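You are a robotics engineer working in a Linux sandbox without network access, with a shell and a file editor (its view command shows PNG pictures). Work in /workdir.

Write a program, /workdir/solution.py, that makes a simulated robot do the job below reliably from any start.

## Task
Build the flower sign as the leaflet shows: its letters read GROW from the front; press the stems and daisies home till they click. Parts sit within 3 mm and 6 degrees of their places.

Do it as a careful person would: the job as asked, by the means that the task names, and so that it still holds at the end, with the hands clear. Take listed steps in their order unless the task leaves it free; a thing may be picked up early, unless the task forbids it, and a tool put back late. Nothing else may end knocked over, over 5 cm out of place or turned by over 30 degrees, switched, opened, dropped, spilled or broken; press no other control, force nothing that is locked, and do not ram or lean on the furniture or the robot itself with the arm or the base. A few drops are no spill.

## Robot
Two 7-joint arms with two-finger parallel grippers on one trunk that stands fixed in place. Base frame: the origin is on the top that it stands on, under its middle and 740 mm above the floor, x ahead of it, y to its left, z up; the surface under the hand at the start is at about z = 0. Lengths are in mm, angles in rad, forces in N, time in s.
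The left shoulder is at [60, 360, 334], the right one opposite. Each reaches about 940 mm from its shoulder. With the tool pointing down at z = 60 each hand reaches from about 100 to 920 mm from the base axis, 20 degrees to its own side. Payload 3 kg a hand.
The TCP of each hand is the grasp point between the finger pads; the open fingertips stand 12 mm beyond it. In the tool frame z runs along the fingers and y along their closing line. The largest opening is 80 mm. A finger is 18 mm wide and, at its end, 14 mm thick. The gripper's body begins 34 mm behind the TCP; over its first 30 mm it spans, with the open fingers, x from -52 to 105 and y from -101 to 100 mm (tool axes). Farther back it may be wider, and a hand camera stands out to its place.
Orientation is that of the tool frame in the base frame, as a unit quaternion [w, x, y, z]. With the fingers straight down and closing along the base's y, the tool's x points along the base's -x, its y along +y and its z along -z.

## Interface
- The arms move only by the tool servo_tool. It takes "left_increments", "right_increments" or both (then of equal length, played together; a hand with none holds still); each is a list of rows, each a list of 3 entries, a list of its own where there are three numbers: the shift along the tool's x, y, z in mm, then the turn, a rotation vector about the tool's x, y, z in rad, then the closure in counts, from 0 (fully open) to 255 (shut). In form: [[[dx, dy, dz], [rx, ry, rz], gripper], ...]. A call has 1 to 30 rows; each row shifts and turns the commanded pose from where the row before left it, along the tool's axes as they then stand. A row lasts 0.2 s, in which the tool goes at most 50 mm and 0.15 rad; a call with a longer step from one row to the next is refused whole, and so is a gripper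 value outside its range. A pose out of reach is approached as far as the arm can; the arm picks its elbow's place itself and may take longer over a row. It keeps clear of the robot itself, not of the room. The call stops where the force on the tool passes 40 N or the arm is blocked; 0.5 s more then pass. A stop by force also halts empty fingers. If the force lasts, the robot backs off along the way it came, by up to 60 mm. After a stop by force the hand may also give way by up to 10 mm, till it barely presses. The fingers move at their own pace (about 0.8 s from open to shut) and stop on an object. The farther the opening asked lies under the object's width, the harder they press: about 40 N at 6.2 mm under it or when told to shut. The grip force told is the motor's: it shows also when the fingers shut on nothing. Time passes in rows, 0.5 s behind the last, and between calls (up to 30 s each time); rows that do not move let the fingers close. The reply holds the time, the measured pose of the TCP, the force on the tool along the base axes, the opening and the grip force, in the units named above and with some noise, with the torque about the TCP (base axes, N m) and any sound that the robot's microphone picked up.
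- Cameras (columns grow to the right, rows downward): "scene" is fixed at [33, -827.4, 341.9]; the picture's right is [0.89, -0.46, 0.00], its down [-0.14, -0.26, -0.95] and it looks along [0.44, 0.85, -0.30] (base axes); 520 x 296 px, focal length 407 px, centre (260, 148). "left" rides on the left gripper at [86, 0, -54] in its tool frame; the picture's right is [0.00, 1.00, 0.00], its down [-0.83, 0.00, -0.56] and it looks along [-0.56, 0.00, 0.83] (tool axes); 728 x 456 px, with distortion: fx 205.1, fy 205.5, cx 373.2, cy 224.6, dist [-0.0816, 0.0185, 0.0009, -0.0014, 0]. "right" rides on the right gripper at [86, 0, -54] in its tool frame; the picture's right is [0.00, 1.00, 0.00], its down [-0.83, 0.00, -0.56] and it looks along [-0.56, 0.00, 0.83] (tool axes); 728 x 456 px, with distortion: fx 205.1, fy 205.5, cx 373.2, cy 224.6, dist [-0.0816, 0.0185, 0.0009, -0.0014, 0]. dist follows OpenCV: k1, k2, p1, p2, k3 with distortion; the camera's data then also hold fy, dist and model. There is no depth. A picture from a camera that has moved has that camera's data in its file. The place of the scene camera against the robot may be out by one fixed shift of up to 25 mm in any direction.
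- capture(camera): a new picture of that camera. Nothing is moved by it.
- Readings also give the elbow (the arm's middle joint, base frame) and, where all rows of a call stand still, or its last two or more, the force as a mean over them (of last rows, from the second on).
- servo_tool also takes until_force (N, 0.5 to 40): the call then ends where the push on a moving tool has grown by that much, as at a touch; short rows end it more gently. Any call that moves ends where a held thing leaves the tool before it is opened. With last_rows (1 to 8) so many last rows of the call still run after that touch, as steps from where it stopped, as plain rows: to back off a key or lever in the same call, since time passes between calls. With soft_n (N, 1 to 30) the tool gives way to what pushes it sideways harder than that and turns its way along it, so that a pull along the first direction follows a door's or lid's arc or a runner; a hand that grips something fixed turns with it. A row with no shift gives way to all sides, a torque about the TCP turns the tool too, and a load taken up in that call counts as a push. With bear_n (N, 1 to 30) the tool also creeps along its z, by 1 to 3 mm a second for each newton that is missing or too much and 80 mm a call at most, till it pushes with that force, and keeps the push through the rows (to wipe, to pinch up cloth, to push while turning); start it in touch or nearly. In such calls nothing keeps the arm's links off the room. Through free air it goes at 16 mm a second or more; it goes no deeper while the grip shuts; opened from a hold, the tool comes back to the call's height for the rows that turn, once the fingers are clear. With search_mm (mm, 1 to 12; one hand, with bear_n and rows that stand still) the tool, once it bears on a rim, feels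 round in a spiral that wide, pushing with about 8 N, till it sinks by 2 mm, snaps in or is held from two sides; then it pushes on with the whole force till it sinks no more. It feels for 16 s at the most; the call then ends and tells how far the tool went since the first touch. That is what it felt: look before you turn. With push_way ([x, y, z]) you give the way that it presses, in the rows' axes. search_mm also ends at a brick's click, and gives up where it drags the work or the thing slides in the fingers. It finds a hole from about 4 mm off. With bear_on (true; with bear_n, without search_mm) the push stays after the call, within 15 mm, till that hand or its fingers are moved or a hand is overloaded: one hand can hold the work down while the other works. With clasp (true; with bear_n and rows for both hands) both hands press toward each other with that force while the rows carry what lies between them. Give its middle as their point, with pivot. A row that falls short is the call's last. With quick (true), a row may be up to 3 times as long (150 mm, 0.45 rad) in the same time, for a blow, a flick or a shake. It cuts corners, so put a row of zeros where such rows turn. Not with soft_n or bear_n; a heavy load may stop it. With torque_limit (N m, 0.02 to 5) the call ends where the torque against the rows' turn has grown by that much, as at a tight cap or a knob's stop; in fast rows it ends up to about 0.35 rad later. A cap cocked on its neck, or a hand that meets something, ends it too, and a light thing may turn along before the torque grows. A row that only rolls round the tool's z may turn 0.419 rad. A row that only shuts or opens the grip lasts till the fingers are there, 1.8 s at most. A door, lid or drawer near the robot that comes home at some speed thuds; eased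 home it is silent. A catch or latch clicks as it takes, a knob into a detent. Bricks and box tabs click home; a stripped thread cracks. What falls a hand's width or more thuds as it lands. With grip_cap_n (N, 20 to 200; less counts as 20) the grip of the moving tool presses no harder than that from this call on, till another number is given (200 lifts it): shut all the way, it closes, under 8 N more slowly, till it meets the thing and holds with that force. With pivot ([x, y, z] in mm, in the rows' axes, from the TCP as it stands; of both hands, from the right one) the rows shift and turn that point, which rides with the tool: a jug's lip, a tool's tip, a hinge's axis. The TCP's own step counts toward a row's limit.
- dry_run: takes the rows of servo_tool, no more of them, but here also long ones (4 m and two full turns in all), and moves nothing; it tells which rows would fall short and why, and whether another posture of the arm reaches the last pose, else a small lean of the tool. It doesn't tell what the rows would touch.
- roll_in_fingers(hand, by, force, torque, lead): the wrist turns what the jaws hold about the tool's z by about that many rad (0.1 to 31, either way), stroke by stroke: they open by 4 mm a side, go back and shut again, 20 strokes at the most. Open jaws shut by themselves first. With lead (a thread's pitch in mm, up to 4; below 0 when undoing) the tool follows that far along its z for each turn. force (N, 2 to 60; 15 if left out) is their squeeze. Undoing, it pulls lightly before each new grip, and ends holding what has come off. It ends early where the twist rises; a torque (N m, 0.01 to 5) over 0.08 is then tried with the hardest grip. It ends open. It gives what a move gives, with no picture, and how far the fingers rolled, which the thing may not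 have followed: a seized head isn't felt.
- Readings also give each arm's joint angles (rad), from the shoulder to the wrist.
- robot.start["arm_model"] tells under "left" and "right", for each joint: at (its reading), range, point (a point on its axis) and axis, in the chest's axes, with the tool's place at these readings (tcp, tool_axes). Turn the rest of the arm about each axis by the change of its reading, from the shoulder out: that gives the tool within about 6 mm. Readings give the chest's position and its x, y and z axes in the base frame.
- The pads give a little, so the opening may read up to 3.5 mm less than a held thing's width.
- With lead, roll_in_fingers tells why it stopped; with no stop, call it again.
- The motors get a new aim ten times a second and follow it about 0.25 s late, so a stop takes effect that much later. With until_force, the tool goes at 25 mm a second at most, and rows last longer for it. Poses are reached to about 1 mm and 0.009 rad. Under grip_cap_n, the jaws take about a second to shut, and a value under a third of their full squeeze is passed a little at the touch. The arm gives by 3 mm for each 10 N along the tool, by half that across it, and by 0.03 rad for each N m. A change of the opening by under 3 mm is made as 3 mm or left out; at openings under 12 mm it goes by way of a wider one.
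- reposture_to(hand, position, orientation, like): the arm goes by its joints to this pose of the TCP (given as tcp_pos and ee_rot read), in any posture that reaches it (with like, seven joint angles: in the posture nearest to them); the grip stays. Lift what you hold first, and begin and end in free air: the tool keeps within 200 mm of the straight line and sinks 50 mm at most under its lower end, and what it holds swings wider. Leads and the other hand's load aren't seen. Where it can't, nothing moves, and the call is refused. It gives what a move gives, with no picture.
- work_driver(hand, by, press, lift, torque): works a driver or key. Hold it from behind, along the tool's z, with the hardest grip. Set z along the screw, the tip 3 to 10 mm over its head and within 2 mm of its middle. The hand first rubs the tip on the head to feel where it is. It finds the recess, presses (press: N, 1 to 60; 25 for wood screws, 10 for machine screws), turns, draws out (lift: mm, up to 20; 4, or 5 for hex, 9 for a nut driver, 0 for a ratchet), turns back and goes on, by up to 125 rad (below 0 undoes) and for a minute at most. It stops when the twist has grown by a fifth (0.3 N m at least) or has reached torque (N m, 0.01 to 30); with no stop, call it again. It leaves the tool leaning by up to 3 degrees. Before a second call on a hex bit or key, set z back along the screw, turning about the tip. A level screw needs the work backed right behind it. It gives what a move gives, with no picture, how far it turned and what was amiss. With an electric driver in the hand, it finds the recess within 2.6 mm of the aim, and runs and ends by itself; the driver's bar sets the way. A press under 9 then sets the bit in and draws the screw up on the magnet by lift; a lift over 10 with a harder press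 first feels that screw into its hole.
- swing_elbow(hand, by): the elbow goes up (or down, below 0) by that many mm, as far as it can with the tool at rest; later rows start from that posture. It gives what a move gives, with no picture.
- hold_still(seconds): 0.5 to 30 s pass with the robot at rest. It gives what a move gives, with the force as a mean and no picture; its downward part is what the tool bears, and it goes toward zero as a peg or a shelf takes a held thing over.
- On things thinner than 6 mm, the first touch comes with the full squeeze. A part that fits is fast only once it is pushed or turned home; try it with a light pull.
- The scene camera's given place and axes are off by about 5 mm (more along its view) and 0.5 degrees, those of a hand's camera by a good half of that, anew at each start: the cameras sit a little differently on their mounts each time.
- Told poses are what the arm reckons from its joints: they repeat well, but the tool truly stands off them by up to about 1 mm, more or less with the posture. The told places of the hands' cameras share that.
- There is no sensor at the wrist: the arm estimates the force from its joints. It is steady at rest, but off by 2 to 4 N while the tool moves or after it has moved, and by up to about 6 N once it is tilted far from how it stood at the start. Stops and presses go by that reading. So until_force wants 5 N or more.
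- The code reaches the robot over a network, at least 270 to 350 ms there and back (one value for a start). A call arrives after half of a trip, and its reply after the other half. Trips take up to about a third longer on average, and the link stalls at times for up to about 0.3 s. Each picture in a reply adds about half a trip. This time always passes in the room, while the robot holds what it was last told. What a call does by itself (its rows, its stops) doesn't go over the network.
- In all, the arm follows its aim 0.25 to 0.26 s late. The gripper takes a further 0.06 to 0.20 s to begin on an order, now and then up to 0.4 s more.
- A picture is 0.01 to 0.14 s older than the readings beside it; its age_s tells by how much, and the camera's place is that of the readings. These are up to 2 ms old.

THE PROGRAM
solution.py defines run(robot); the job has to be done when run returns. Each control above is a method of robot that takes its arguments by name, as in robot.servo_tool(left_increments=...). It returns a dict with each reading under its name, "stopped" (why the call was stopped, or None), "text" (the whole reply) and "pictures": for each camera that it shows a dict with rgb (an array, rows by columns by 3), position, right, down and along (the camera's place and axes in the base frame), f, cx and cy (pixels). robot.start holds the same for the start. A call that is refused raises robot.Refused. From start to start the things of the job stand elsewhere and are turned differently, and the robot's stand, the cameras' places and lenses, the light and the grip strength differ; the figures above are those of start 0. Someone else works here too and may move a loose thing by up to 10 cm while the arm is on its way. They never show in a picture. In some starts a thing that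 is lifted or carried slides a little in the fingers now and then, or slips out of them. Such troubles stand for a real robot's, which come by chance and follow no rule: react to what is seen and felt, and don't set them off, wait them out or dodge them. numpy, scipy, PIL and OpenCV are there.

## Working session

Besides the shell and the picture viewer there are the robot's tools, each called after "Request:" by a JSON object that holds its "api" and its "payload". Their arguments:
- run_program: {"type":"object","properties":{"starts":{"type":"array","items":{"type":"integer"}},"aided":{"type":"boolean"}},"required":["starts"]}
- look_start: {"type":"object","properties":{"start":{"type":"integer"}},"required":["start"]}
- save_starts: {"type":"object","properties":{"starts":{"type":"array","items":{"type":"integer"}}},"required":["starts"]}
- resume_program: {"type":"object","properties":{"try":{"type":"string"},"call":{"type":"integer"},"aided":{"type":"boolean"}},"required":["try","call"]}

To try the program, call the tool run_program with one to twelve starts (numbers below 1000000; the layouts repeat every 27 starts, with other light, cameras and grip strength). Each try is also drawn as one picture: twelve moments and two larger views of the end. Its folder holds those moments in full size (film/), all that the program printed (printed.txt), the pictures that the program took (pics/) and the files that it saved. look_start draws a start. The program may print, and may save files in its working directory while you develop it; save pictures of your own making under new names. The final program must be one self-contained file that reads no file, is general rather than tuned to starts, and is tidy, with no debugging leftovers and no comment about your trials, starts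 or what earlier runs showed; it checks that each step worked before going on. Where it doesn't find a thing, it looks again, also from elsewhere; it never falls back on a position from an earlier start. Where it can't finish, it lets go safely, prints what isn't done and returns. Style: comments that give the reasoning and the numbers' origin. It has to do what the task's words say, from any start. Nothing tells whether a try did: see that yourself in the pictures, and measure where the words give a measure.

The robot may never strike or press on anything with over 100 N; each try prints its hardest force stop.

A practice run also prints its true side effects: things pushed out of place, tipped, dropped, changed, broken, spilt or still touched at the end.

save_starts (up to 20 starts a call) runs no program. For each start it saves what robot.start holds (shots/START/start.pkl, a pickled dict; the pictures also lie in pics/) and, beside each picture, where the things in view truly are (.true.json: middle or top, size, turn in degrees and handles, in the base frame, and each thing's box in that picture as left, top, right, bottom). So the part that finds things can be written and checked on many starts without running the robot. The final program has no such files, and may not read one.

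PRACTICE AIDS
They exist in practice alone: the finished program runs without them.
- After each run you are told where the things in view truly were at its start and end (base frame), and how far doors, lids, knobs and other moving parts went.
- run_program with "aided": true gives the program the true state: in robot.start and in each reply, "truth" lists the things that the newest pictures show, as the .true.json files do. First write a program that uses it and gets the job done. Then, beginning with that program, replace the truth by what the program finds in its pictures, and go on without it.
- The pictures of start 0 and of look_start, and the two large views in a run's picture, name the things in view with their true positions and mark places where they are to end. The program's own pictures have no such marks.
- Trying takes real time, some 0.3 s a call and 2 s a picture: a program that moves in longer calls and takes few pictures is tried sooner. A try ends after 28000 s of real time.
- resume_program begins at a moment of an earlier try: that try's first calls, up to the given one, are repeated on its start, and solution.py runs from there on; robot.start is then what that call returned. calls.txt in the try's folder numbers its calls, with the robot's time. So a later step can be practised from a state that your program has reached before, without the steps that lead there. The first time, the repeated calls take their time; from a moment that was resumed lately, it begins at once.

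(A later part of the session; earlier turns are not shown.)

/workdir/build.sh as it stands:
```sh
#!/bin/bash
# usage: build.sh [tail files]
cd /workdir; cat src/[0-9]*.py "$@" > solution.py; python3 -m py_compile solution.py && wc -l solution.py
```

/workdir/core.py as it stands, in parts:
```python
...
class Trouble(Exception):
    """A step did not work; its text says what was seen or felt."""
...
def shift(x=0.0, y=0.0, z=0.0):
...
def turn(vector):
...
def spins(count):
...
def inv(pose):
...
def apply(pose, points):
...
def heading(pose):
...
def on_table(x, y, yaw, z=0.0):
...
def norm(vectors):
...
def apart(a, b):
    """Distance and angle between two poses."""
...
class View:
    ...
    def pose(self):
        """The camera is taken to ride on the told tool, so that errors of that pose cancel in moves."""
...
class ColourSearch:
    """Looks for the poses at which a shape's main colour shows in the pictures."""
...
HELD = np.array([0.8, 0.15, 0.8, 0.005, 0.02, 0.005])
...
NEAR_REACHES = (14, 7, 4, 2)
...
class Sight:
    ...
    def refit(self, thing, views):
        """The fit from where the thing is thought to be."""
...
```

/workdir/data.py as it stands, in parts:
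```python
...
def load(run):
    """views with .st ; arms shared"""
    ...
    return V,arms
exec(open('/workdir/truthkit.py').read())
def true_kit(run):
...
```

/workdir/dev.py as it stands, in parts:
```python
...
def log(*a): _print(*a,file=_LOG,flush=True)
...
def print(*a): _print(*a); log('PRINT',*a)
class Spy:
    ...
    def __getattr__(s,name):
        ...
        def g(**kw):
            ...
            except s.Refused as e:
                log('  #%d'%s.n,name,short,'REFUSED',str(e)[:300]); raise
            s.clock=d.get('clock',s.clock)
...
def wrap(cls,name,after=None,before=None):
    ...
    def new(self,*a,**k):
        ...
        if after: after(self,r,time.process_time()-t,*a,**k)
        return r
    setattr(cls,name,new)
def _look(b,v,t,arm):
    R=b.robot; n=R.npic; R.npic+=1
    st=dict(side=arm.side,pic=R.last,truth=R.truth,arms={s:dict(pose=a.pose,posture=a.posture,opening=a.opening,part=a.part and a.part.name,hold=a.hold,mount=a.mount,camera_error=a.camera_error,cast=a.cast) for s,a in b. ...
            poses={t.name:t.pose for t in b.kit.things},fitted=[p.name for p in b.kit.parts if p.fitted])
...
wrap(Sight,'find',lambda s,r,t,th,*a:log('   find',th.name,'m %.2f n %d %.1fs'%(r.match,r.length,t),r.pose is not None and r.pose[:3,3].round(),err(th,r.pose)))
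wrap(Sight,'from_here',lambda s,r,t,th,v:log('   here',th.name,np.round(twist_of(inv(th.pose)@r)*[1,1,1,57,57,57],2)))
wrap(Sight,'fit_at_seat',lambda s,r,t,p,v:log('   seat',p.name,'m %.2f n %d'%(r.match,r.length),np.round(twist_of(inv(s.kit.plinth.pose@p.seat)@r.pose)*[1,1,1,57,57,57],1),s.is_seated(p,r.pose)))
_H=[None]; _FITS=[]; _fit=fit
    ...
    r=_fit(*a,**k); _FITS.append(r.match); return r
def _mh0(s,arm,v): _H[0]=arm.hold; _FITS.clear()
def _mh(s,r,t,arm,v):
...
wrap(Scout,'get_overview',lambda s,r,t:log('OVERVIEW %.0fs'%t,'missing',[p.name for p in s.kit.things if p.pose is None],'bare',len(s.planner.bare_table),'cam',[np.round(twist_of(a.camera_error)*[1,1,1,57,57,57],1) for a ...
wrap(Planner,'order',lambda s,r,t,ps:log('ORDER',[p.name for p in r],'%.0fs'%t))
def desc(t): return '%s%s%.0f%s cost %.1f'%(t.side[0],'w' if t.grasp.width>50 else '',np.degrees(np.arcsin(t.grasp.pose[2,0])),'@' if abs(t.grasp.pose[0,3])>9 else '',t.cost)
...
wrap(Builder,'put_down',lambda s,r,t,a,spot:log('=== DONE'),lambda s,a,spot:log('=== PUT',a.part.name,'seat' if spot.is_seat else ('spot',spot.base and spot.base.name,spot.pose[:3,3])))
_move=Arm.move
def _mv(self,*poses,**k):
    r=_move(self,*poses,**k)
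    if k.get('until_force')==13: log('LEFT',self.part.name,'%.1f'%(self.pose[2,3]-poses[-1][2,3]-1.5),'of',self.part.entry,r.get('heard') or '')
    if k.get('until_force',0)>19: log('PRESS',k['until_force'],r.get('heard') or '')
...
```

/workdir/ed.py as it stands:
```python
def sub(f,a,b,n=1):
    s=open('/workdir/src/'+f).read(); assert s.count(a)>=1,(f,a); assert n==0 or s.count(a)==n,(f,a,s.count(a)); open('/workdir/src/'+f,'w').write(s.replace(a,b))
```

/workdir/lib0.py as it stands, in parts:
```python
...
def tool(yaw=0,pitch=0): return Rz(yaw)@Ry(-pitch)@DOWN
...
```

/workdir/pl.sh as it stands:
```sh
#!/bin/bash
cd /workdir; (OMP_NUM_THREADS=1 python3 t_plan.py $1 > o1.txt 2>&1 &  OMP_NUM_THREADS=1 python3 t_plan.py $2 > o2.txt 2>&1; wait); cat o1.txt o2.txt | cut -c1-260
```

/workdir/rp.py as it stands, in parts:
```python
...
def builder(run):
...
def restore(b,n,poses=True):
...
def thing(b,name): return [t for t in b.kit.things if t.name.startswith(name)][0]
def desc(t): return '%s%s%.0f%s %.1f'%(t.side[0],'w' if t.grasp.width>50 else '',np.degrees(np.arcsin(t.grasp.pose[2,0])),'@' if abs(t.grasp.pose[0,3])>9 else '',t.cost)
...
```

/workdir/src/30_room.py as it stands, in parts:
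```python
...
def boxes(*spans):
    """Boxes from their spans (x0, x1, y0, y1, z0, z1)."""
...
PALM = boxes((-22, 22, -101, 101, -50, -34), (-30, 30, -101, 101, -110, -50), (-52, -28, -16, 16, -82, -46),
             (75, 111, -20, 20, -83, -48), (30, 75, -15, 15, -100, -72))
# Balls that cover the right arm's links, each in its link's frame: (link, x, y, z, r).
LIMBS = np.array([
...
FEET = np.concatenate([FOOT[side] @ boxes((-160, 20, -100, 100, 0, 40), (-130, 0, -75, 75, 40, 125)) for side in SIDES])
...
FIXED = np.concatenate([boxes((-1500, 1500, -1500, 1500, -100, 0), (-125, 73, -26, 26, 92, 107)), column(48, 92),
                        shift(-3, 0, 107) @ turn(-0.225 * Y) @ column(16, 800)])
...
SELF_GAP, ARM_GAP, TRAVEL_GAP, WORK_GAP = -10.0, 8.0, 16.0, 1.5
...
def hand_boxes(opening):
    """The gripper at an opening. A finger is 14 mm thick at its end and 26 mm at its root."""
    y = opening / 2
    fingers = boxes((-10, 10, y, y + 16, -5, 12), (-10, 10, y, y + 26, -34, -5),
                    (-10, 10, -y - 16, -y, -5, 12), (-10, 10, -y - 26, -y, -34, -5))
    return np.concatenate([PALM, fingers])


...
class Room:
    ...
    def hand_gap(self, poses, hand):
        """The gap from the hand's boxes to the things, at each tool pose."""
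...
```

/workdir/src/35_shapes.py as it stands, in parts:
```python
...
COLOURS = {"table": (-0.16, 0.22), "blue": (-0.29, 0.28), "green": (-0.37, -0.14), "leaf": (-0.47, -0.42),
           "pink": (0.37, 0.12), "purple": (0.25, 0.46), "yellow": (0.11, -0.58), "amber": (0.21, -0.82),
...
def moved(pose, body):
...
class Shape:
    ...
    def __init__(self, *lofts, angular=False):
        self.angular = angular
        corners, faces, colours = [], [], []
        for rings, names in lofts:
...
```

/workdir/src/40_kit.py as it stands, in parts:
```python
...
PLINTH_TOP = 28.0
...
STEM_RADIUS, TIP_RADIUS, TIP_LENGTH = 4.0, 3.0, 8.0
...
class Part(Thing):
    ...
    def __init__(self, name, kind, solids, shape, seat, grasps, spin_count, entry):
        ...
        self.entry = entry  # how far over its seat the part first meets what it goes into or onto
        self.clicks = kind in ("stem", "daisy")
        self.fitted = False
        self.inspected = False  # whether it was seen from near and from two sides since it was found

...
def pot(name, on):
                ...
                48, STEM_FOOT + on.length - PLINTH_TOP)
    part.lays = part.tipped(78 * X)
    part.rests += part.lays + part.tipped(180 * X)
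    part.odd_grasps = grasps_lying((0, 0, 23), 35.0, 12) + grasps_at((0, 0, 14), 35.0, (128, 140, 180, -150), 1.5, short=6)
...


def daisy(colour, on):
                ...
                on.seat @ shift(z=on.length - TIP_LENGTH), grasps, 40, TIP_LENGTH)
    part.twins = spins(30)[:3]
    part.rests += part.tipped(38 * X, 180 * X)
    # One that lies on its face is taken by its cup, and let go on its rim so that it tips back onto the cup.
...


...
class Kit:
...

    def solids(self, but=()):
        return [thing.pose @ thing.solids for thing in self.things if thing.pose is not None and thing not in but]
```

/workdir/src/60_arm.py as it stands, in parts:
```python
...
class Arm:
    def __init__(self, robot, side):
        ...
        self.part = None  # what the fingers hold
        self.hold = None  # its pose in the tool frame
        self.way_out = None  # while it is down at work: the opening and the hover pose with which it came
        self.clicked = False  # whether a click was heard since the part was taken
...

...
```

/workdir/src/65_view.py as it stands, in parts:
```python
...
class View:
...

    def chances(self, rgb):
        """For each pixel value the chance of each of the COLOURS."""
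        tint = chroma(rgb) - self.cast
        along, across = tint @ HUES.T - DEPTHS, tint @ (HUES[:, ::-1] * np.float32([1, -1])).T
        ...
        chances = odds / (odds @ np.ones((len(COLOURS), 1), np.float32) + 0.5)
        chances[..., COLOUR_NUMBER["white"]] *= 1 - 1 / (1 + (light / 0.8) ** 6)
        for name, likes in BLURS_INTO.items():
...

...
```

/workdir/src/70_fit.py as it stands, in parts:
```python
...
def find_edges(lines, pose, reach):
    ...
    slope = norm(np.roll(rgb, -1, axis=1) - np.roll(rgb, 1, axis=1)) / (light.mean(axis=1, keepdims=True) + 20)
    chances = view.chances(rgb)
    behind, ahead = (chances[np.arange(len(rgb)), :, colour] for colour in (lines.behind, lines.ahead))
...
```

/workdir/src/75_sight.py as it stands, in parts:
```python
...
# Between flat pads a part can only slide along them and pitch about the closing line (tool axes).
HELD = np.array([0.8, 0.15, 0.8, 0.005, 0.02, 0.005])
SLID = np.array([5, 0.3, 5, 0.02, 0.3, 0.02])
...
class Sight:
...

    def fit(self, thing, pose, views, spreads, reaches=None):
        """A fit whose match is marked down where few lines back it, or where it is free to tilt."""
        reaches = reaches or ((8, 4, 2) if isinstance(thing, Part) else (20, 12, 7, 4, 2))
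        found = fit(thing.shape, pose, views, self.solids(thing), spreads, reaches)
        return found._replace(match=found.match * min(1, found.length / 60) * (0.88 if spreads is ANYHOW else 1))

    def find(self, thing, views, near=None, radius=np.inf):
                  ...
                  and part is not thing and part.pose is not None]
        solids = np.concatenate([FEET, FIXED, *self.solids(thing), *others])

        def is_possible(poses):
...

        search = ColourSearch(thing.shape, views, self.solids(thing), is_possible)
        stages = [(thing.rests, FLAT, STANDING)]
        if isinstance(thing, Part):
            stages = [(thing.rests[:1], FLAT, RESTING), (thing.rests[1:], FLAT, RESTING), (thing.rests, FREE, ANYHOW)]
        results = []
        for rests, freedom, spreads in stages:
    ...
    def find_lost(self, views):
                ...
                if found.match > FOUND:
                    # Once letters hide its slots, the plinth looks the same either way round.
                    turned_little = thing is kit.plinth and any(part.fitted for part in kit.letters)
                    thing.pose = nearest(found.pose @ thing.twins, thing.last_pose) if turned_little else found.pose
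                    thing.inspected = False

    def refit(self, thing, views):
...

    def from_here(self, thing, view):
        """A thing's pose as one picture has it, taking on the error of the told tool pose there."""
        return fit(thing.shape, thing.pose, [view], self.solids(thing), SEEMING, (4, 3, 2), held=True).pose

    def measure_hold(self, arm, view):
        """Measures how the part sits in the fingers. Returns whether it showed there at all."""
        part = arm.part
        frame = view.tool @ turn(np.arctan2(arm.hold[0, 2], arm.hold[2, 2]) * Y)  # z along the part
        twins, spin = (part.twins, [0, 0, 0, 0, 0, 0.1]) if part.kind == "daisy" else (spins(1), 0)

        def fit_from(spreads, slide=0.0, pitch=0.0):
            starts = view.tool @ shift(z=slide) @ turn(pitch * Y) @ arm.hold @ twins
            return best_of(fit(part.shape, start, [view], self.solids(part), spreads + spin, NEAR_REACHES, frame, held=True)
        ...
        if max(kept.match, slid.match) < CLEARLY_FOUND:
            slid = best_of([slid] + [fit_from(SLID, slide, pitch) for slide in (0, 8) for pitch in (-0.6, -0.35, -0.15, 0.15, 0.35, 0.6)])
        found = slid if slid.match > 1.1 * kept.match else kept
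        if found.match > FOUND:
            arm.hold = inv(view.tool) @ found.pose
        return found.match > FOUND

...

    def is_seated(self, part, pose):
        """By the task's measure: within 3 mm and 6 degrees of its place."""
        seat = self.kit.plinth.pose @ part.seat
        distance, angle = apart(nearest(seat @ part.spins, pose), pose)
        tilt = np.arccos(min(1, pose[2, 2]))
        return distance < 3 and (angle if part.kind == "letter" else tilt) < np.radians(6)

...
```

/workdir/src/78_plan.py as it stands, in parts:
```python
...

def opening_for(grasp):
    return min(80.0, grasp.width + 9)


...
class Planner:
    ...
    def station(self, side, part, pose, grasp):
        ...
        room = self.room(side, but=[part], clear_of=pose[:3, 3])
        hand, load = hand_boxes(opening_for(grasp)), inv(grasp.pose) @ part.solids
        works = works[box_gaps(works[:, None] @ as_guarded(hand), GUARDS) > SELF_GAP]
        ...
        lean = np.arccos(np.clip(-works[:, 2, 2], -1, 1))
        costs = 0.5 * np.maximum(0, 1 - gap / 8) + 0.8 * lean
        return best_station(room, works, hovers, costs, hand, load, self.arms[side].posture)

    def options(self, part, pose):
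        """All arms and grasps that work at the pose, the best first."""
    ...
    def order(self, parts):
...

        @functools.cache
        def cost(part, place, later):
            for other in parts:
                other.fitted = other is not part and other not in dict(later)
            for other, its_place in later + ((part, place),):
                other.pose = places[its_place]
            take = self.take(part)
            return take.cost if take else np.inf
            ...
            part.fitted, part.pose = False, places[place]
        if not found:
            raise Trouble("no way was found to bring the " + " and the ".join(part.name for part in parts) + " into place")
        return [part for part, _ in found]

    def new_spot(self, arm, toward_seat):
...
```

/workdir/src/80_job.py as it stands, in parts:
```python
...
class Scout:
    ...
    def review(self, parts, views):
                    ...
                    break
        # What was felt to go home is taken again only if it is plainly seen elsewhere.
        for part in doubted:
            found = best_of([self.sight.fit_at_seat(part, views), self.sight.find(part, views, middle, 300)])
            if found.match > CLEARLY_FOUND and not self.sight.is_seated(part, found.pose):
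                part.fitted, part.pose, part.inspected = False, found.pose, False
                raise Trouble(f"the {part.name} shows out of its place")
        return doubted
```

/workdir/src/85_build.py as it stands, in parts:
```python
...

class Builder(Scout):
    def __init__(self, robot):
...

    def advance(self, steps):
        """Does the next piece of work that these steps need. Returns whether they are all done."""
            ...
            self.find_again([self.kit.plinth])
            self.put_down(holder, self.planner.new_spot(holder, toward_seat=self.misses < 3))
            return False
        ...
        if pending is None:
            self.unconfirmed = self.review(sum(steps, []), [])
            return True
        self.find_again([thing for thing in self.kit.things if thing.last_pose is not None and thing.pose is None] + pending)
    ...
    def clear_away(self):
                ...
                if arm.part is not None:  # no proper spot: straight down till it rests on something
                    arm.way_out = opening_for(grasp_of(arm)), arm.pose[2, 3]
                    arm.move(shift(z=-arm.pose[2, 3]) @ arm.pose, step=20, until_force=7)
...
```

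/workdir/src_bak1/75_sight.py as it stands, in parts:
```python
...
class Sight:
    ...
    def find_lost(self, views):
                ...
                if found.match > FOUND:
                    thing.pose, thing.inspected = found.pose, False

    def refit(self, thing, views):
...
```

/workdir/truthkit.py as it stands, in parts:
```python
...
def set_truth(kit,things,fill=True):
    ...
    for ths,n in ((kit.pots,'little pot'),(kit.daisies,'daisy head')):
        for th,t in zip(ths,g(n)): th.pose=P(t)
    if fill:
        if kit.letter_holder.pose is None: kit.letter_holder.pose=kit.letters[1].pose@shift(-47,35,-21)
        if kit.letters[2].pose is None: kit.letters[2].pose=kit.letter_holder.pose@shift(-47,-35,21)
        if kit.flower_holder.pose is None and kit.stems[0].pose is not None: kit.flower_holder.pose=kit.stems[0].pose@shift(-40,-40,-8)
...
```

View /workdir/v/a.png

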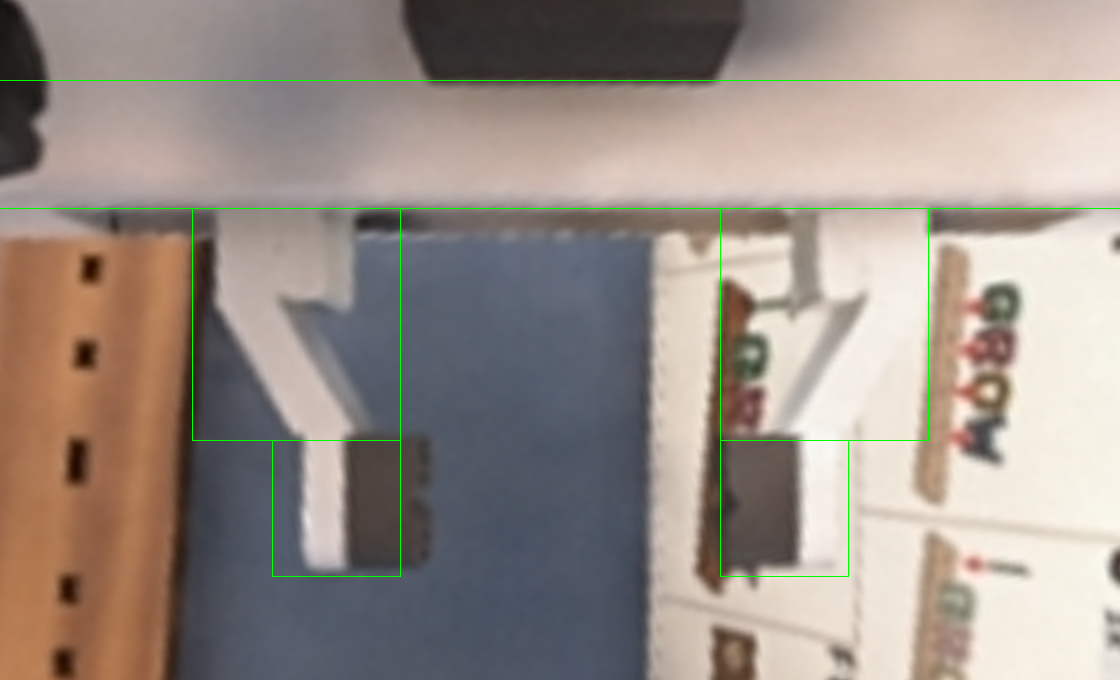

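```bash
cd /workdir; python3 - <<'EOF'
from ed import sub
sub('30_room.py','''    """The gripper at an opening. A finger is 14 mm thick at its end and 26 mm at its root."""
    y = opening / 2
    fingers = boxes((-10, 10, y, y + 16, -5, 12), (-10, 10, y, y + 26, -34, -5),
                    (-10, 10, -y - 16, -y, -5, 12), (-10, 10, -y - 26, -y, -34, -5))
    return np.concatenate([PALM, fingers])
''','''    finger = shift(y=opening / 2) @ FINGER
    return np.concatenate([PALM, finger, spins(2)[1] @ finger])
''')
sub('30_room.py','''# Balls that cover''','''# A finger is 14 mm thick at its end; behind the pad it slants outward by 32 degrees.
FINGER = np.concatenate([boxes((-9.6, 9.6, 0, 14.3, -6, 12)),
                         shift(0, 14.3, -6) @ turn(np.radians(32) * X) @ boxes((-10, 10, -13, 0, -30, 0))])
# Balls that cover''')
sub('78_plan.py','''def opening_for(grasp):
    return min(80.0, grasp.width + 9)
''','''def openings_for(grasp):
    """From the opening that is best to the narrowest that will do, which is 2.5 mm clear on each side."""
    return np.minimum(80.0, grasp.width + np.array([9, 7, 5]))
''')
sub('78_plan.py','hand_boxes(opening_for(grasp)), inv','hand_boxes(openings_for(grasp)[-1]), inv')
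sub('78_plan.py','costs = 0.5 * np.maximum(0, 1 - gap / 8) + 0.8 * lean','costs = np.interp(gap, (WORK_GAP, 4, 10), (0.9, 0.4, 0)) + 0.8 * lean')
sub('78_plan.py','''    def options(self''','''    def gap_on_way_down(self, side, part, work, hover, opening):
        way = [shift(z=up) @ work for up in np.arange(0, hover[2, 3] - work[2, 3] + 10, 10)]
        return self.room(side, but=[part]).hand_gap(way, hand_boxes(opening)).min()

    def opening(self, side, part, grasp, station):
        """The widest opening that leaves 3 mm to the things, or as much as the narrowest leaves."""
        gaps = np.array([self.gap_on_way_down(side, part, station.work, station.hover, opening) for opening in openings_for(grasp)])
        return openings_for(grasp)[np.argmax(gaps > min(3, gaps[-1] - 0.3))]

    def options(self''')
EOF
sed -i 's/opening_for(grasp)/openings_for(grasp)[-1]/' t44.py t45.py
python3 - <<'EOF'
s=open('/workdir/truthkit.py').read()
s=s.replace("        for th,t in zip(ths,g(n)): th.pose=P(t)\n","        for th,t in zip(ths,g(n)):\n            th.pose=P(t); th.pose[2,3]=0\n            if t['tilt']>5: th.pose=th.pose@th.tipped(38*X)[0]\n")
open('/workdir/truthkit.py','w').write(s)
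EOF
./pl.sh 23,7,15,14,5 17,24,18,20
```

```text
23 G r0 0.5 | W l0 1.1 | R r0 0.5 | O r12 1.0 | l r30 1.4 | s l0 0.4 | pl l0 4.3 RELAY | pl r45 3.3 | ps l45 2.4 | w r0 1.1 | p l-15 1.9 30s 
7 W l30@ 2.4 | O l45 1.7 | R l75@ 4.0 | G l0 1.8 | s l15 1.0 | l l0 0.3 | ps l45 2.8 | pl l45 1.9 | p r0 1.0 | w l-24 6.8 49s 
15 G l0 2.4 | R l45 3.3 | O l24 1.6 | W l24 1.0 | l r-15 1.2 | s r0 0.1 | pl l45 9.1 | ps r52 2.0 | **['white daisy', 'purple daisy']** | **white daisy** | p r0 0.8 31s 
14 W r0@ 1.5 | O r0 0.6 | R r0 0.4 | G r0 0.5 | s r0 0.4 | l r0 0.3 | ps r38 5.8 | pl r45 2.4 | p r0 1.1 | w r0 0.7 22s 
5 W l0 1.1 | G r0 0.4 | O r0 1.0 | R r0 1.3 | s l0 0.7 | l r15 0.7 | ps r45 2.1 | pl r45 2.5 | p l0 0.9 | w l0 4.9 23s 
17 O rw-15 3.2 | W l0 1.7 | G r0 0.4 | R r0@ 1.2 | s l0 0.6 | l r0 0.2 | pl l0 3.1 RELAY | pl l45 2.1 | ps l0 3.3 RELAY | ps l45 2.3 | **['white daisy', 'purple daisy']** | **white daisy** | p l0 0.9 27s 
24 G r0 0.2 | W r0 0.6 | R r0 0.1 | O r0 0.1 | s r0 0.4 | l r0 0.5 | ps l60 3.9 | pl l45 2.2 | p l0 1.5 | w l0 0.9 16s 
18 R lw-30 4.0 | G l35 4.9 RELAYp | G l60@ 3.9 | O l35 2.0 | W l24 1.2 | l l30 1.5 | s r0 0.1 | pl l45 2.0 | ps r38 2.4 | w l30 2.3 | p r0 0.8 48s 
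20 G l0 3.9 RELAYp | G rw-15 2.9 | R l60@ 5.1 | O l35 2.0 | W l24 1.2 | l l45 1.8 | s r0 0.1 | pl r0 3.1 RELAY | pl l45 2.1 | ps l45 1.6 | w r45 2.7 | p r0 0.9 36s 
```

```bash
cd /workdir; grep -E 'white daisy' runs/024_start69/log.txt | head -6 | cut -c1-160;  grep -E 'white daisy|purple daisy' runs/024_start71/log.txt | head -6 | cut -c1-160; python3 - <<'EOF'
import pickle
for s in (69,71):
  for n in range(7):
    print(s,n,[(t['centre'],t['tilt']) for t in pickle.load(open(f'/workdir/runs/024_start{s}/view00{n}.pkl','rb'))['truth'] if 'daisy' in t['name']])
EOF
cat > t46.py <<'EOF'
from t44 import *
P=planner(15); kit=P.kit
for p in kit.parts[:8]: p.fitted=True
d=kit.daisies[0]; print(d.pose.round(2))
takes=P.options(d,d.pose); print([desc(t) for t in takes]); print([desc(t) for t in P.options(d,pose_of(P.seat(d)))])
why(P,d,pose_of(P.seat(d)),d.grasps)
EOF
OMP_NUM_THREADS=1 python3 t46.py
```

```text
   find white daisy m 0.42 n 350 5.7s [ 307. -129.   15.] err [-0.8 -0.3  1.3] tilt 58.8/56
INSPECT white daisy
   find white daisy m 0.47 n 113 0.9s [ 299. -134.    7.] err [-8.3 -4.3 -5.2] tilt 48.3/56
   find white daisy m 0.45 n 187 0.9s [ 307. -129.   13.] err [-0.7 -0.   0.7] tilt 52.7/56
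   inspected white daisy [0.53 0.54 0.55 0.09 0.1  0.12 0.11 0.1  0.1  0.11 0.11 0.11] err [-0.7 -0.   0.7] tilt 52.7/56
ORDER ['white daisy', 'purple daisy'] 1s
   find white daisy m 0.41 n 263 4.1s [ 377. -410.   11.] err [ 0.3  1.2 -0.3] tilt 33.3/34
   find purple daisy m 0.40 n 314 1.7s [ 127. -180.   -0.] err [-0.3  0.1  0.2] tilt 0.2/0
   refit white daisy m 0.00 n 0 moved [0. 0. 0.] err [ 0.3  1.2 -0.3] tilt 33.3/34
   refit purple daisy m 0.00 n 0 moved [0. 0. 0.] err [-0.3  0.1  0.2] tilt 0.2/0
   refit white daisy m 0.39 n 132 moved [ 0.  -1.7  0. ] err [ 0.4 -0.5 -0.3] tilt 33.6/34
   refit purple daisy m 0.45 n 198 moved [-0.2  0.1 -0. ] err [-0.5  0.2  0.2] tilt 0.6/0
69 0 [([305.0, -136.0, 18.0], 56), ([472.0, -32.0, 9.0], 0)]
69 1 [([305.0, -136.0, 18.0], 56), ([472.0, -32.0, 9.0], 0)]
69 2 [([305.0, -136.0, 18.0], 56), ([472.0, -32.0, 9.0], 0)]
69 3 [([305.0, -136.0, 18.0], 56), ([472.0, -32.0, 9.0], 0)]
69 4 [([305.0, -136.0, 18.0], 56), ([472.0, -32.0, 9.0], 0)]
69 5 [([305.0, -136.0, 18.0], 56), ([472.0, -32.0, 9.0], 0)]
69 6 [([305.0, -136.0, 18.0], 56), ([472.0, -32.0, 9.0], 0)]
71 0 [([378.0, -416.0, 19.0], 34), ([127.0, -180.0, 9.0], 0)]
71 1 [([378.0, -416.0, 19.0], 34), ([127.0, -180.0, 9.0], 0)]
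71 2 [([378.0, -416.0, 19.0], 34), ([127.0, -180.0, 9.0], 0)]
71 3 [([378.0, -416.0, 19.0], 34), ([127.0, -180.0, 9.0], 0)]
71 4 [([378.0, -416.0, 19.0], 34), ([127.0, -180.0, 9.0], 0)]
71 5 [([378.0, -416.0, 19.0], 34), ([127.0, -180.0, 9.0], 0)]
71 6 [([378.0, -416.0, 19.0], 34), ([127.0, -180.0, 9.0], 0)]
[[  -0.07   -0.79    0.61  305.  ]
 [   1.     -0.05    0.04 -136.  ]
 [   0.      0.62    0.79    3.88]
 [   0.      0.      0.      1.  ]]
[]
['l45 0.7', 'l52 0.8', 'l30 0.8', 'r-24 0.9', 'r-15 0.9', 'l-24 1.0', 'r30 1.0', 'r45 1.1', 'r52 1.1', 'l15 1.2', 'r15 1.3', 'l-15 1.7']
l lean 0 guard ok 40 best hand gap 21.5, with way up 21.5 n 40 postures 0 slack -99.0 None
l lean -24 guard ok 40 best hand gap 21.5, with way up 21.5 n 40 postures 616 slack 50.0 1.0
l lean -15 guard ok 40 best hand gap 21.5, with way up 21.5 n 40 postures 410 slack 50.0 1.7
l lean 15 guard ok 40 best hand gap 21.5, with way up 21.5 n 40 postures 509 slack 50.0 1.2
l lean 30 guard ok 40 best hand gap 21.5, with way up 21.5 n 40 postures 785 slack 50.0 0.8
l lean 45 guard ok 40 best hand gap 21.5, with way up 21.5 n 40 postures 977 slack 50.0 0.7
l lean 52 guard ok 40 best hand gap 21.5, with way up 21.5 n 40 postures 1058 slack 50.0 0.8
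r lean 0 guard ok 40 best hand gap 21.5, with way up 21.5 n 40 postures 0 slack -99.0 None
r lean -24 guard ok 40 best hand gap 21.5, with way up 21.5 n 40 postures 285 slack 50.0 0.9
r lean -15 guard ok 40 best hand gap 21.5, with way up 21.5 n 40 postures 234 slack 45.6 0.9
r lean 15 guard ok 40 best hand gap 21.5, with way up 21.5 n 40 postures 182 slack 39.6 1.3
r lean 30 guard ok 40 best hand gap 21.5, with way up 21.5 n 40 postures 262 slack 50.0 1.0
r lean 45 guard ok 40 best hand gap 21.5, with way up 21.5 n 40 postures 418 slack 50.0 1.1
r lean 52 guard ok 40 best hand gap 21.5, with way up 21.5 n 40 postures 640 slack 50.0 1.1
```

```bash
cd /workdir; python3 - <<'EOF'
from ed import sub
# shapes keep their lofts
sub('35_shapes.py','        self.angular = angular\n','        self.lofts, self.angular = lofts, angular\n')
sub('40_kit.py','''        self.clicks = kind in ("stem", "daisy")
''','''        self.stem = None  # the stem that it goes onto
        self.clicks = kind in ("stem", "daisy")
''')
sub('40_kit.py','''    part.lays = part.tipped(78 * X)
''','''    part.stem, part.lays = on, part.tipped(78 * X)
''')
sub('40_kit.py','''    part.twins = spins(30)[:3]
''','''    part.stem, part.twins = on, spins(30)[:3]
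''')
sub('40_kit.py','''    def solids(self, but=()):''','''    @functools.cache
    def sign_with(self, parts):
        """The plinth and these parts in it as one shape."""
        borne = [moved(part.seat, body) for part in parts for body in part.shape.lofts]
        return Shape(*self.plinth.shape.lofts, *borne, angular=True)

    def solids(self, but=()):''')
# white in the shade
sub('65_view.py','''    def chances(self, rgb):
        """For each pixel value the chance of each of the COLOURS."""
''','''    def chances(self, rgb, shade=0.0):
        """For each pixel value the chance of each of the COLOURS; shade is that of grey being white."""
''')
sub('65_view.py','*= 1 - 1 / (1 + (light / 0.8) ** 6)','*= 1 - (1 - shade) / (1 + (light / 0.8) ** 6)')
sub('70_fit.py','chances = view.chances(rgb)','chances = view.chances(rgb, shade=0.5)')
sub('75_sight.py','HELD = np.array([0.8, 0.15, 0.8, 0.005, 0.02, 0.005])','HELD = np.array([0.8, 0.15, 0.3, 0.005, 0.012, 0.005])')
sub('75_sight.py','''    def fit(self, thing, pose, views, spreads, reaches=None):
        """A fit whose match is marked down where few lines back it, or where it is free to tilt."""
        reaches = reaches or ((8, 4, 2) if isinstance(thing, Part) else (20, 12, 7, 4, 2))
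        found = fit(thing.shape, pose, views, self.solids(thing), spreads, reaches)
''','''    def looks(self, thing):
        """A thing's shape and what may hide it. The plinth is seen as one with its letters and stems."""
        if thing is not self.kit.plinth:
            return thing.shape, self.solids(thing)
        borne = tuple(part for part in self.kit.letters + self.kit.stems if part.fitted)
        return self.kit.sign_with(borne), self.solids(thing, *borne)

    def fit(self, thing, pose, views, spreads, reaches=None):
        """A fit whose match is marked down where few lines back it, or where it is free to tilt."""
        reaches = reaches or ((8, 4, 2) if isinstance(thing, Part) else (20, 12, 7, 4, 2))
        shape, solids = self.looks(thing)
        found = fit(shape, pose, views, solids, spreads, reaches)
''')
sub('75_sight.py','''        solids = np.concatenate([FEET, FIXED, *self.solids(thing), *others])
''','''        hiding = self.looks(thing)[1]
        solids = np.concatenate([FEET, FIXED, *hiding, *others])
''')
sub('75_sight.py','ColourSearch(thing.shape, views, self.solids(thing), is_possible)','ColourSearch(thing.shape, views, hiding, is_possible)')
sub('75_sight.py','''            stages = [(thing.rests[:1], FLAT, RESTING), (thing.rests[1:], FLAT, RESTING), (thing.rests, FREE, ANYHOW)]
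''','''            # It stands as it should, has fallen onto the table, or lies on or against something.
            on_top = [shift(z=up) @ rest for rest in thing.rests for up in (0, (HOLDER_TOP + PLINTH_TOP) / 2)]
            stages = [(thing.rests[:1], FLAT, RESTING), (thing.rests[1:], FLAT, RESTING), (on_top, FREE, ANYHOW)]
''')
sub('75_sight.py','''                    # Once letters hide its slots, the plinth looks the same either way round.
                    turned_little = thing is kit.plinth and any(part.fitted for part in kit.letters)
                    thing.pose = nearest(found.pose @ thing.twins, thing.last_pose) if turned_little else found.pose
                    thing.inspected = False
''','''                    thing.pose, thing.inspected = found.pose, False
''')
sub('75_sight.py','''    def from_here(self, thing, view):
        """A thing's pose as one picture has it, taking on the error of the told tool pose there."""
        return fit(thing.shape, thing.pose, [view], self.solids(thing), SEEMING, (4, 3, 2), held=True).pose
''','''    def from_here(self, thing, pose, view):
        """A thing's pose as one picture has it, taking on the error of the told tool pose there."""
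        shape, solids = self.looks(thing)
        found = fit(shape, pose, [view], solids, SEEMING, (7, 4, 2), held=True)
        return found.pose if found.match > FOUND and found.length > 25 else pose
''')
sub('75_sight.py','''        """Measures how the part sits in the fingers. Returns whether it showed there at all."""
''','''        """Measures how the part sits in the fingers. Returns whether it showed there at all.

        One picture tells the distance poorly, so the hold is taken to be as it was gripped, with
        small amends, unless it has plainly slid.
        """
''')
sub('75_sight.py','''turn(pitch * Y) @ arm.hold @ twins''','''turn(pitch * Y) @ arm.gripped @ twins''')
sub('75_sight.py','''            slid = best_of([slid] + [fit_from(SLID, slide, pitch) for slide in (0, 8) for pitch in (-0.6, -0.35, -0.15, 0.15, 0.35, 0.6)])
        found = slid if slid.match > 1.1 * kept.match else kept
        if found.match > FOUND:
            arm.hold = inv(view.tool) @ found.pose
''','''            slid = best_of([slid] + [fit_from(SLID, slide, pitch) for slide in (0, 8) for pitch in np.linspace(-1, 1, 10)])
        found = slid if slid.match > 1.1 * kept.match + 0.02 else kept
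        if found.match > FOUND:
            arm.hold = inv(view.tool) @ found.pose
            arm.gripped = arm.hold if found is slid else arm.gripped
''')
sub('75_sight.py','''    def is_seated(self, part, pose):
        """By the task's measure: within 3 mm and 6 degrees of its place."""
''','''    def is_seated(self, part, pose, within=3.0):
        """By the task's measure: within 3 mm and 6 degrees of its place."""
''')
sub('75_sight.py','return distance < 3 and','return distance < within and')
sub('60_arm.py','''        self.hold = None  # its pose in the tool frame
''','''        self.hold = self.gripped = None  # its pose in the tool frame: now, and when it came to rest there
''')
sub('78_plan.py','''        if not found:
            raise Trouble("no way was found to bring''','''        if not found:
            for part in parts:
                part.lose()  # one of them may have been misjudged, so they are looked at anew
            raise Trouble("no way was found to bring''')
sub('80_job.py','''        # What was felt to go home is taken again only if it is plainly seen elsewhere.
        for part in doubted:
            found = best_of([self.sight.fit_at_seat(part, views), self.sight.find(part, views, middle, 300)])
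            if found.match > CLEARLY_FOUND and not self.sight.is_seated(part, found.pose):
                part.fitted, part.pose, part.inspected = False, found.pose, False
                raise Trouble(f"the {part.name} shows out of its place")
''','''        # What was felt to go home is taken again only if it is plainly elsewhere, or plainly not there.
        for part in doubted:
            at_seat = self.sight.fit_at_seat(part, views)
            found = best_of([at_seat, self.sight.find(part, views, middle, 300)])
            if found.match > CLEARLY_FOUND and not self.sight.is_seated(part, found.pose):
                part.fitted, part.pose, part.inspected = False, found.pose, False
                raise Trouble(f"the {part.name} shows out of its place")
            if at_seat.length > 150 and at_seat.match < 0.6 * FOUND:
                part.fitted = False
                part.lose()
                raise Trouble(f"the {part.name} does not show in its place")
''')
s=open('src/85_build.py').read()
a=s.index('class Builder(Scout):'); b=s.index('    def advance(self')
new='''# For each kind of part: how far off its place it still goes in, and how deep shows that it has.
# A pot has to pass the stem's tip, and a daisy meets its catch 4 mm in.
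FITS = {"letter": (0.55, 3.5), "stem": (0.55, 3.5), "pot": (1.0, TIP_LENGTH + 2), "daisy": (0.9, 2.2)}
PLACES = np.array([(x, y, 0.0) for x in np.linspace(-3.5, 3.5, 29) for y in np.linspace(-3.5, 3.5, 29)])


class Builder(Scout):
    def __init__(self, robot):
        super().__init__(robot)
        self.queue = []  # the order in which the parts of the present step are fitted
        self.misses = 0  # how often the part now held has failed to go in
        self.unconfirmed = []  # parts that were felt to go home but did not show there

    def come_over(self, arm, part, grasp, station):
        """Goes to the hover pose of a station, with empty fingers opened for the grasp."""
        opening = self.planner.opening(arm.side, part, grasp, station)
        if arm.part is None and opening < arm.opening:
            arm.back_out()
            arm.grip(opening)
        self.go_to(arm, station)
        if arm.part is None:
            arm.grip(opening)
        arm.way_out = opening, arm.pose

    def descend(self, arm, part, work, height):
        """Goes down from the hover pose to that height over the work, if the whole way is free."""
        opening, hover = arm.way_out
        over = shift(z=hover[2, 3] - work[2, 3]) @ work
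        if self.planner.gap_on_way_down(arm.side, part, work, hover, opening) < 0:
            raise Trouble(f"the hand has too little room with the {part.name}")
        if not arm.can_move(over, work):
            raise Trouble(f"the {arm.side} arm does not get down there with the {part.name}")
        arm.glide(over, shift(z=height) @ work)

    def take_up(self, part, take):
        arm, grasp, station = self.arms[take.side], take.grasp, take.station

        def aim():
            self.sight.confirm(part, self.look(arm))
            return nearest(part.levelled(part.pose) @ part.spins @ grasp.pose, station.work)

        self.come_over(arm, part, grasp, station)
        with self.shunning(arm, station):
            self.descend(arm, part, aim(), 25)
            arm.glide(aim())
            work = aim()
            if apart(arm.pose, work)[0] > 1.5:
                arm.glide(work)
            arm.grip(0)
            # The pads give, so the opening reads up to 3.5 mm less than the width.
            if not -5 < arm.opening - grasp.width < 2.5:
                part.lose()
                raise Trouble(f"the fingers closed to {arm.opening:.0f} mm on the {part.name}, not to {grasp.width:.0f}")
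        # The pads centre and square the part; along them it stays as it was seen.
        arm.hold = arm.gripped = twisted(twist_of(inv(arm.pose) @ work) * [1, 0, 1, 0, 1, 0]) @ inv(grasp.pose)
        arm.part, self.misses = part, 0
        arm.back_out()

    def aim_for(self, arm, spot, station):
        """The tool pose that has the held part at the spot, by one picture that shows them both."""
        part, view, place = arm.part, self.look(arm), spot.pose
        self.sight.measure_hold(arm, view)
        if spot.base is not None:
            self.sight.confirm(spot.base, view)
            base = self.sight.from_here(spot.base, spot.base.pose, view)
            if part.stem is not None:  # its tip is far nearer than the plinth
                base = self.sight.from_here(part.stem, base @ part.stem.seat, view) @ inv(part.stem.seat)
            place = base @ spot.pose
            place = on_table(*place[:2, 3], heading(place), place[2, 3])
        return nearest(place @ part.spins @ inv(arm.hold), station.work)

    def feel_in(self, arm, spot, station):
        """Dips the part where the way in is likeliest till it goes in. Returns the aim for its seat.

        Camera and arm are each good to about as much as the fit has play, so it may take some
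        tries. A part that is pushed hard on the rim, or rubbed over it, turns in the fingers;
        so each dip is slow and light, and the part is lifted clear between two of them.
        """
        part = arm.part
        play, depth = FITS[part.kind]

        def caught_at(places):
            return 1 / (1 + (norm(places[..., None, :] - PLACES) / play) ** 6)

        chances, rims = (1 + (norm(PLACES) / 1.3) ** 2) ** -2.5, [spot.entry]
        for count in range(40):
            if count % 8 == 0:
                work = self.aim_for(arm, spot, station)
            rim = max(spot.entry, np.median(rims))  # higher than thought if the part has slid down
            place = PLACES[np.argmax(caught_at(PLACES) @ chances)]
            arm.glide(shift(*place + (rim + 3.5) * Z) @ work)
            arm.move(shift(z=-depth - 6) @ arm.pose, step=0.7, until_force=6)
            reached = apply(arm.pose, arm.hold[:3, 3]) - apply(work, arm.hold[:3, 3])
            if reached[2] < rim - depth:
                return work
            rims.append(reached[2])
            chances *= 1 - 0.8 * caught_at(reached * [1, 1, 0])
            arm.move(shift(z=max(rim - reached[2], 0) + 4.5) @ arm.pose, step=4)
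        raise Trouble(f"the {part.name} did not go in")

    def push_home(self, arm, work, clicks):
        """Pushes the part straight down, harder only if it must. Push fits take up to 30 N."""
        for force in (22, 34) if clicks else (10, 20):
            # The arm gives 3 mm for each 10 N, so the aim lies that much under the seat.
            way = arm.pose[2, 3] - work[2, 3] + 0.3 * force + 1
            arm.move(shift(z=-way) @ arm.pose, step=1.5 if way < 30 else 3, until_force=force)
            if arm.clicked if clicks else arm.pose[2, 3] - work[2, 3] < 2:
                return
        if clicks or arm.pose[2, 3] - work[2, 3] > 3.5:
            raise Trouble(f"the {arm.part.name} did not " + ("click" if clicks else "go all the way down"))

    def put_down(self, arm, spot):
        part, grasp = arm.part, grasp_of(arm)
        self.misses += 1
        station = self.planner.station(arm.side, part, pose_of(spot), grasp)
        if station is None:
            raise Trouble(f"the {arm.side} arm cannot put the {part.name} down as it holds it")
        self.come_over(arm, part, grasp, station)
        with self.shunning(arm, station):
            self.descend(arm, part, self.aim_for(arm, spot, station), spot.entry + 10)
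            arm.clicked = False
            if spot.base is None:
                arm.move(shift(z=-5) @ self.aim_for(arm, spot, station), step=2, until_force=7)
            else:
                self.push_home(arm, self.feel_in(arm, spot, station), spot.is_seat and part.clicks)
            if spot.is_seat and not part.clicks:  # a part that turns in the fingers lets the hand sink too
                self.sight.measure_hold(arm, self.look(arm))
                if not self.sight.is_seated(part, arm.pose @ arm.hold, within=5):
                    raise Trouble(f"the {part.name} sits askew")
        arm.give_up_part()
        part.pose, part.fitted = nearest(pose_of(spot) @ part.spins, part.pose), spot.is_seat
        arm.back_out()
        if spot.is_seat:
            self.review([part], [self.look(arm)])
        elif not part.is_upright():
            part.lose()  # it may have rolled or tipped

'''
open('src/85_build.py','w').write(s[:a]+new+s[b:])
sub('85_build.py','toward_seat=self.misses < 3','toward_seat=self.misses < 2')
sub('85_build.py','''            self.unconfirmed = self.review(sum(steps, []), [])
''','''            capped = [daisy.stem for daisy in self.kit.daisies if daisy.fitted]  # mostly hidden, and proved by the daisy
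            self.unconfirmed = self.review([part for part in sum(steps, []) if part not in capped], [])
''')
sub('85_build.py','arm.way_out = opening_for(grasp_of(arm)), arm.pose[2, 3]','arm.way_out = openings_for(grasp_of(arm))[0], arm.pose')
EOF
./mk.sh; python3 -c "import core"; grep -n 'opening_for\b' src/*.py
```

```text
(no output)
```

```bash
cd /workdir; python3 - <<'EOF'
s=open('dev.py').read()
s=s.replace("wrap(Sight,'from_here',lambda s,r,t,th,v:log('   here',th.name,np.round(twist_of(inv(th.pose)@r)*[1,1,1,57,57,57],2)))","wrap(Sight,'from_here',lambda s,r,t,th,p,v:log('   here',th.name,'m %.2f'%_FITS[-1],np.round(twist_of(inv(p)@r)*[1,1,1,57,57,57],2)))")
s=s.replace("log('  #%d'%s.n,name,short,'REFUSED',str(e)[:300]); raise","log('  #%d'%s.n,name,short,'REFUSED',str(e)[:300],'like',np.array(kw.get('like',[]))); raise")
a=s.index("    if k.get('until_force')==13"); b=s.index("    return r\nArm.move")
s=s[:a]+'''    if k.get('until_force')==6:
        d=apply(self.pose,self.hold[:3,3])-apply(_W[0],self.hold[:3,3]); y=self.pose[:3,1]*[1,1,0]; x=np.cross(y,-Z)
        log('DIP',self.part.name,'x %.2f y %.2f z %.1f'%(d@x,d@y,d[2]),'of',self.part.entry,'stop' if r['stopped'] else 'free',r.get('heard') or '')
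    if k.get('until_force') in (10,20,22,34): log('PRESS',k['until_force'],'z %.1f'%(self.pose[2,3]-_W[0][2,3]),r.get('heard') or '')
'''+s[b:]
s=s.replace("_move=Arm.move","_W=[None]\nwrap(Builder,'aim_for',lambda s,r,t,*a:_W.__setitem__(0,r))\n_move=Arm.move")
s=s.replace("hold=a.hold,","hold=a.hold,gripped=a.gripped,")
s=s.replace("def _mh0(s,arm,v): _H[0]=arm.hold;","def _mh0(s,arm,v): _H[0]=arm.gripped;")
s=s.replace("wrap(Planner,'order'","wrap(Planner,'stops',lambda s,r,t,a,p:t>2 and log('   way %d stops %.0fs'%(len(r),t)))\nwrap(Planner,'opening',lambda s,r,t,side,p,g,st:log('   station %.1f opening +%.0f'%(st.cost,r-g.width),st.posture))\nwrap(Planner,'order'")
open('dev.py','w').write(s)
EOF
./build.sh dev.py; cat > t47.py <<'EOF'
from rp import *
for run,ns in (('024_start78',(81,82)),('024_start60',(87,88))):
    b=builder(run)
    for n in ns:
        v=restore(b,n); p=v.arm.part; v.arm.gripped=v.arm.hold; t=time.time()
        f=b.sight.refit(b.kit.plinth,[v]); print(f.match,f.length,apply(f.pose,[-175,0,0]),time.time()-t)
        k=fit(p.shape,v.tool@v.arm.hold,[v],b.sight.solids(p),HELD,NEAR_REACHES,v.tool,True); print(' daisy',k.match)
        st=Station(0,0,v.tool,None,None); w=b.aim_for(v.arm,b.planner.seat(p),st); print(' aim',(w@v.arm.hold)[:3,3])
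EOF
OMP_NUM_THREADS=1 python3 t47.py
```

```text
2224 solution.py
0.32995516027204036 135 [ 402.9  -175.73   -0.  ] 0.021350383758544922
 daisy 0.11976149706566784
Traceback (most recent call last):
  File "/workdir/t47.py", line 8, in <module>
    st=Station(0,0,v.tool,None,None); w=b.aim_for(v.arm,b.planner.seat(p),st); print(' aim',(w@v.arm.hold)[:3,3])
                                        ~~~~~~~~~^^^^^^^^^^^^^^^^^^^^^^^^^^^^
  File "<string>", line 1985, in aim_for
  File "<string>", line 1779, in look
AttributeError: 'FakeRobot' object has no attribute 'hold_still'
```

```bash
cd /workdir; sed -i 's/st=Station(0,0,v.tool,None,None);/b.look=lambda arm:v; st=Station(0,0,v.tool,None,None);/; s/print(. aim.,(w@v.arm.hold)\[:3,3\])/print(" aim",(w@v.arm.hold)[:3,3],[t["centre"] for t in v.st["truth"] if t["name"]=="long stem"])/' t47.py; OMP_NUM_THREADS=1 python3 t47.py
```

```text
0.32995516027204036 135 [ 402.9  -175.73   -0.  ] 0.020836591720581055
 daisy 0.11976149706566784
 aim [ 402.56 -176.02  137.99] [[404.0, -176.0, 80.0]]
0.32234968769880296 120 [ 402.34 -175.99   -0.  ] 0.014700651168823242
 daisy 0.2774172615699096
 aim [ 402.49 -176.21  138.03] [[404.0, -176.0, 80.0]]
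0.34537708266357864 106 [331.51  79.52   0.  ] 0.01887202262878418
 daisy 0.35530340583842307
 aim [331.33  78.88 137.84] [[331.0, 80.0, 80.0]]
0.3451258710165233 97 [331.67  80.3    0.  ] 0.013491392135620117
 daisy 0.3754130730450796
 aim [331.65  79.96 137.93] [[331.0, 80.0, 80.0]]
```

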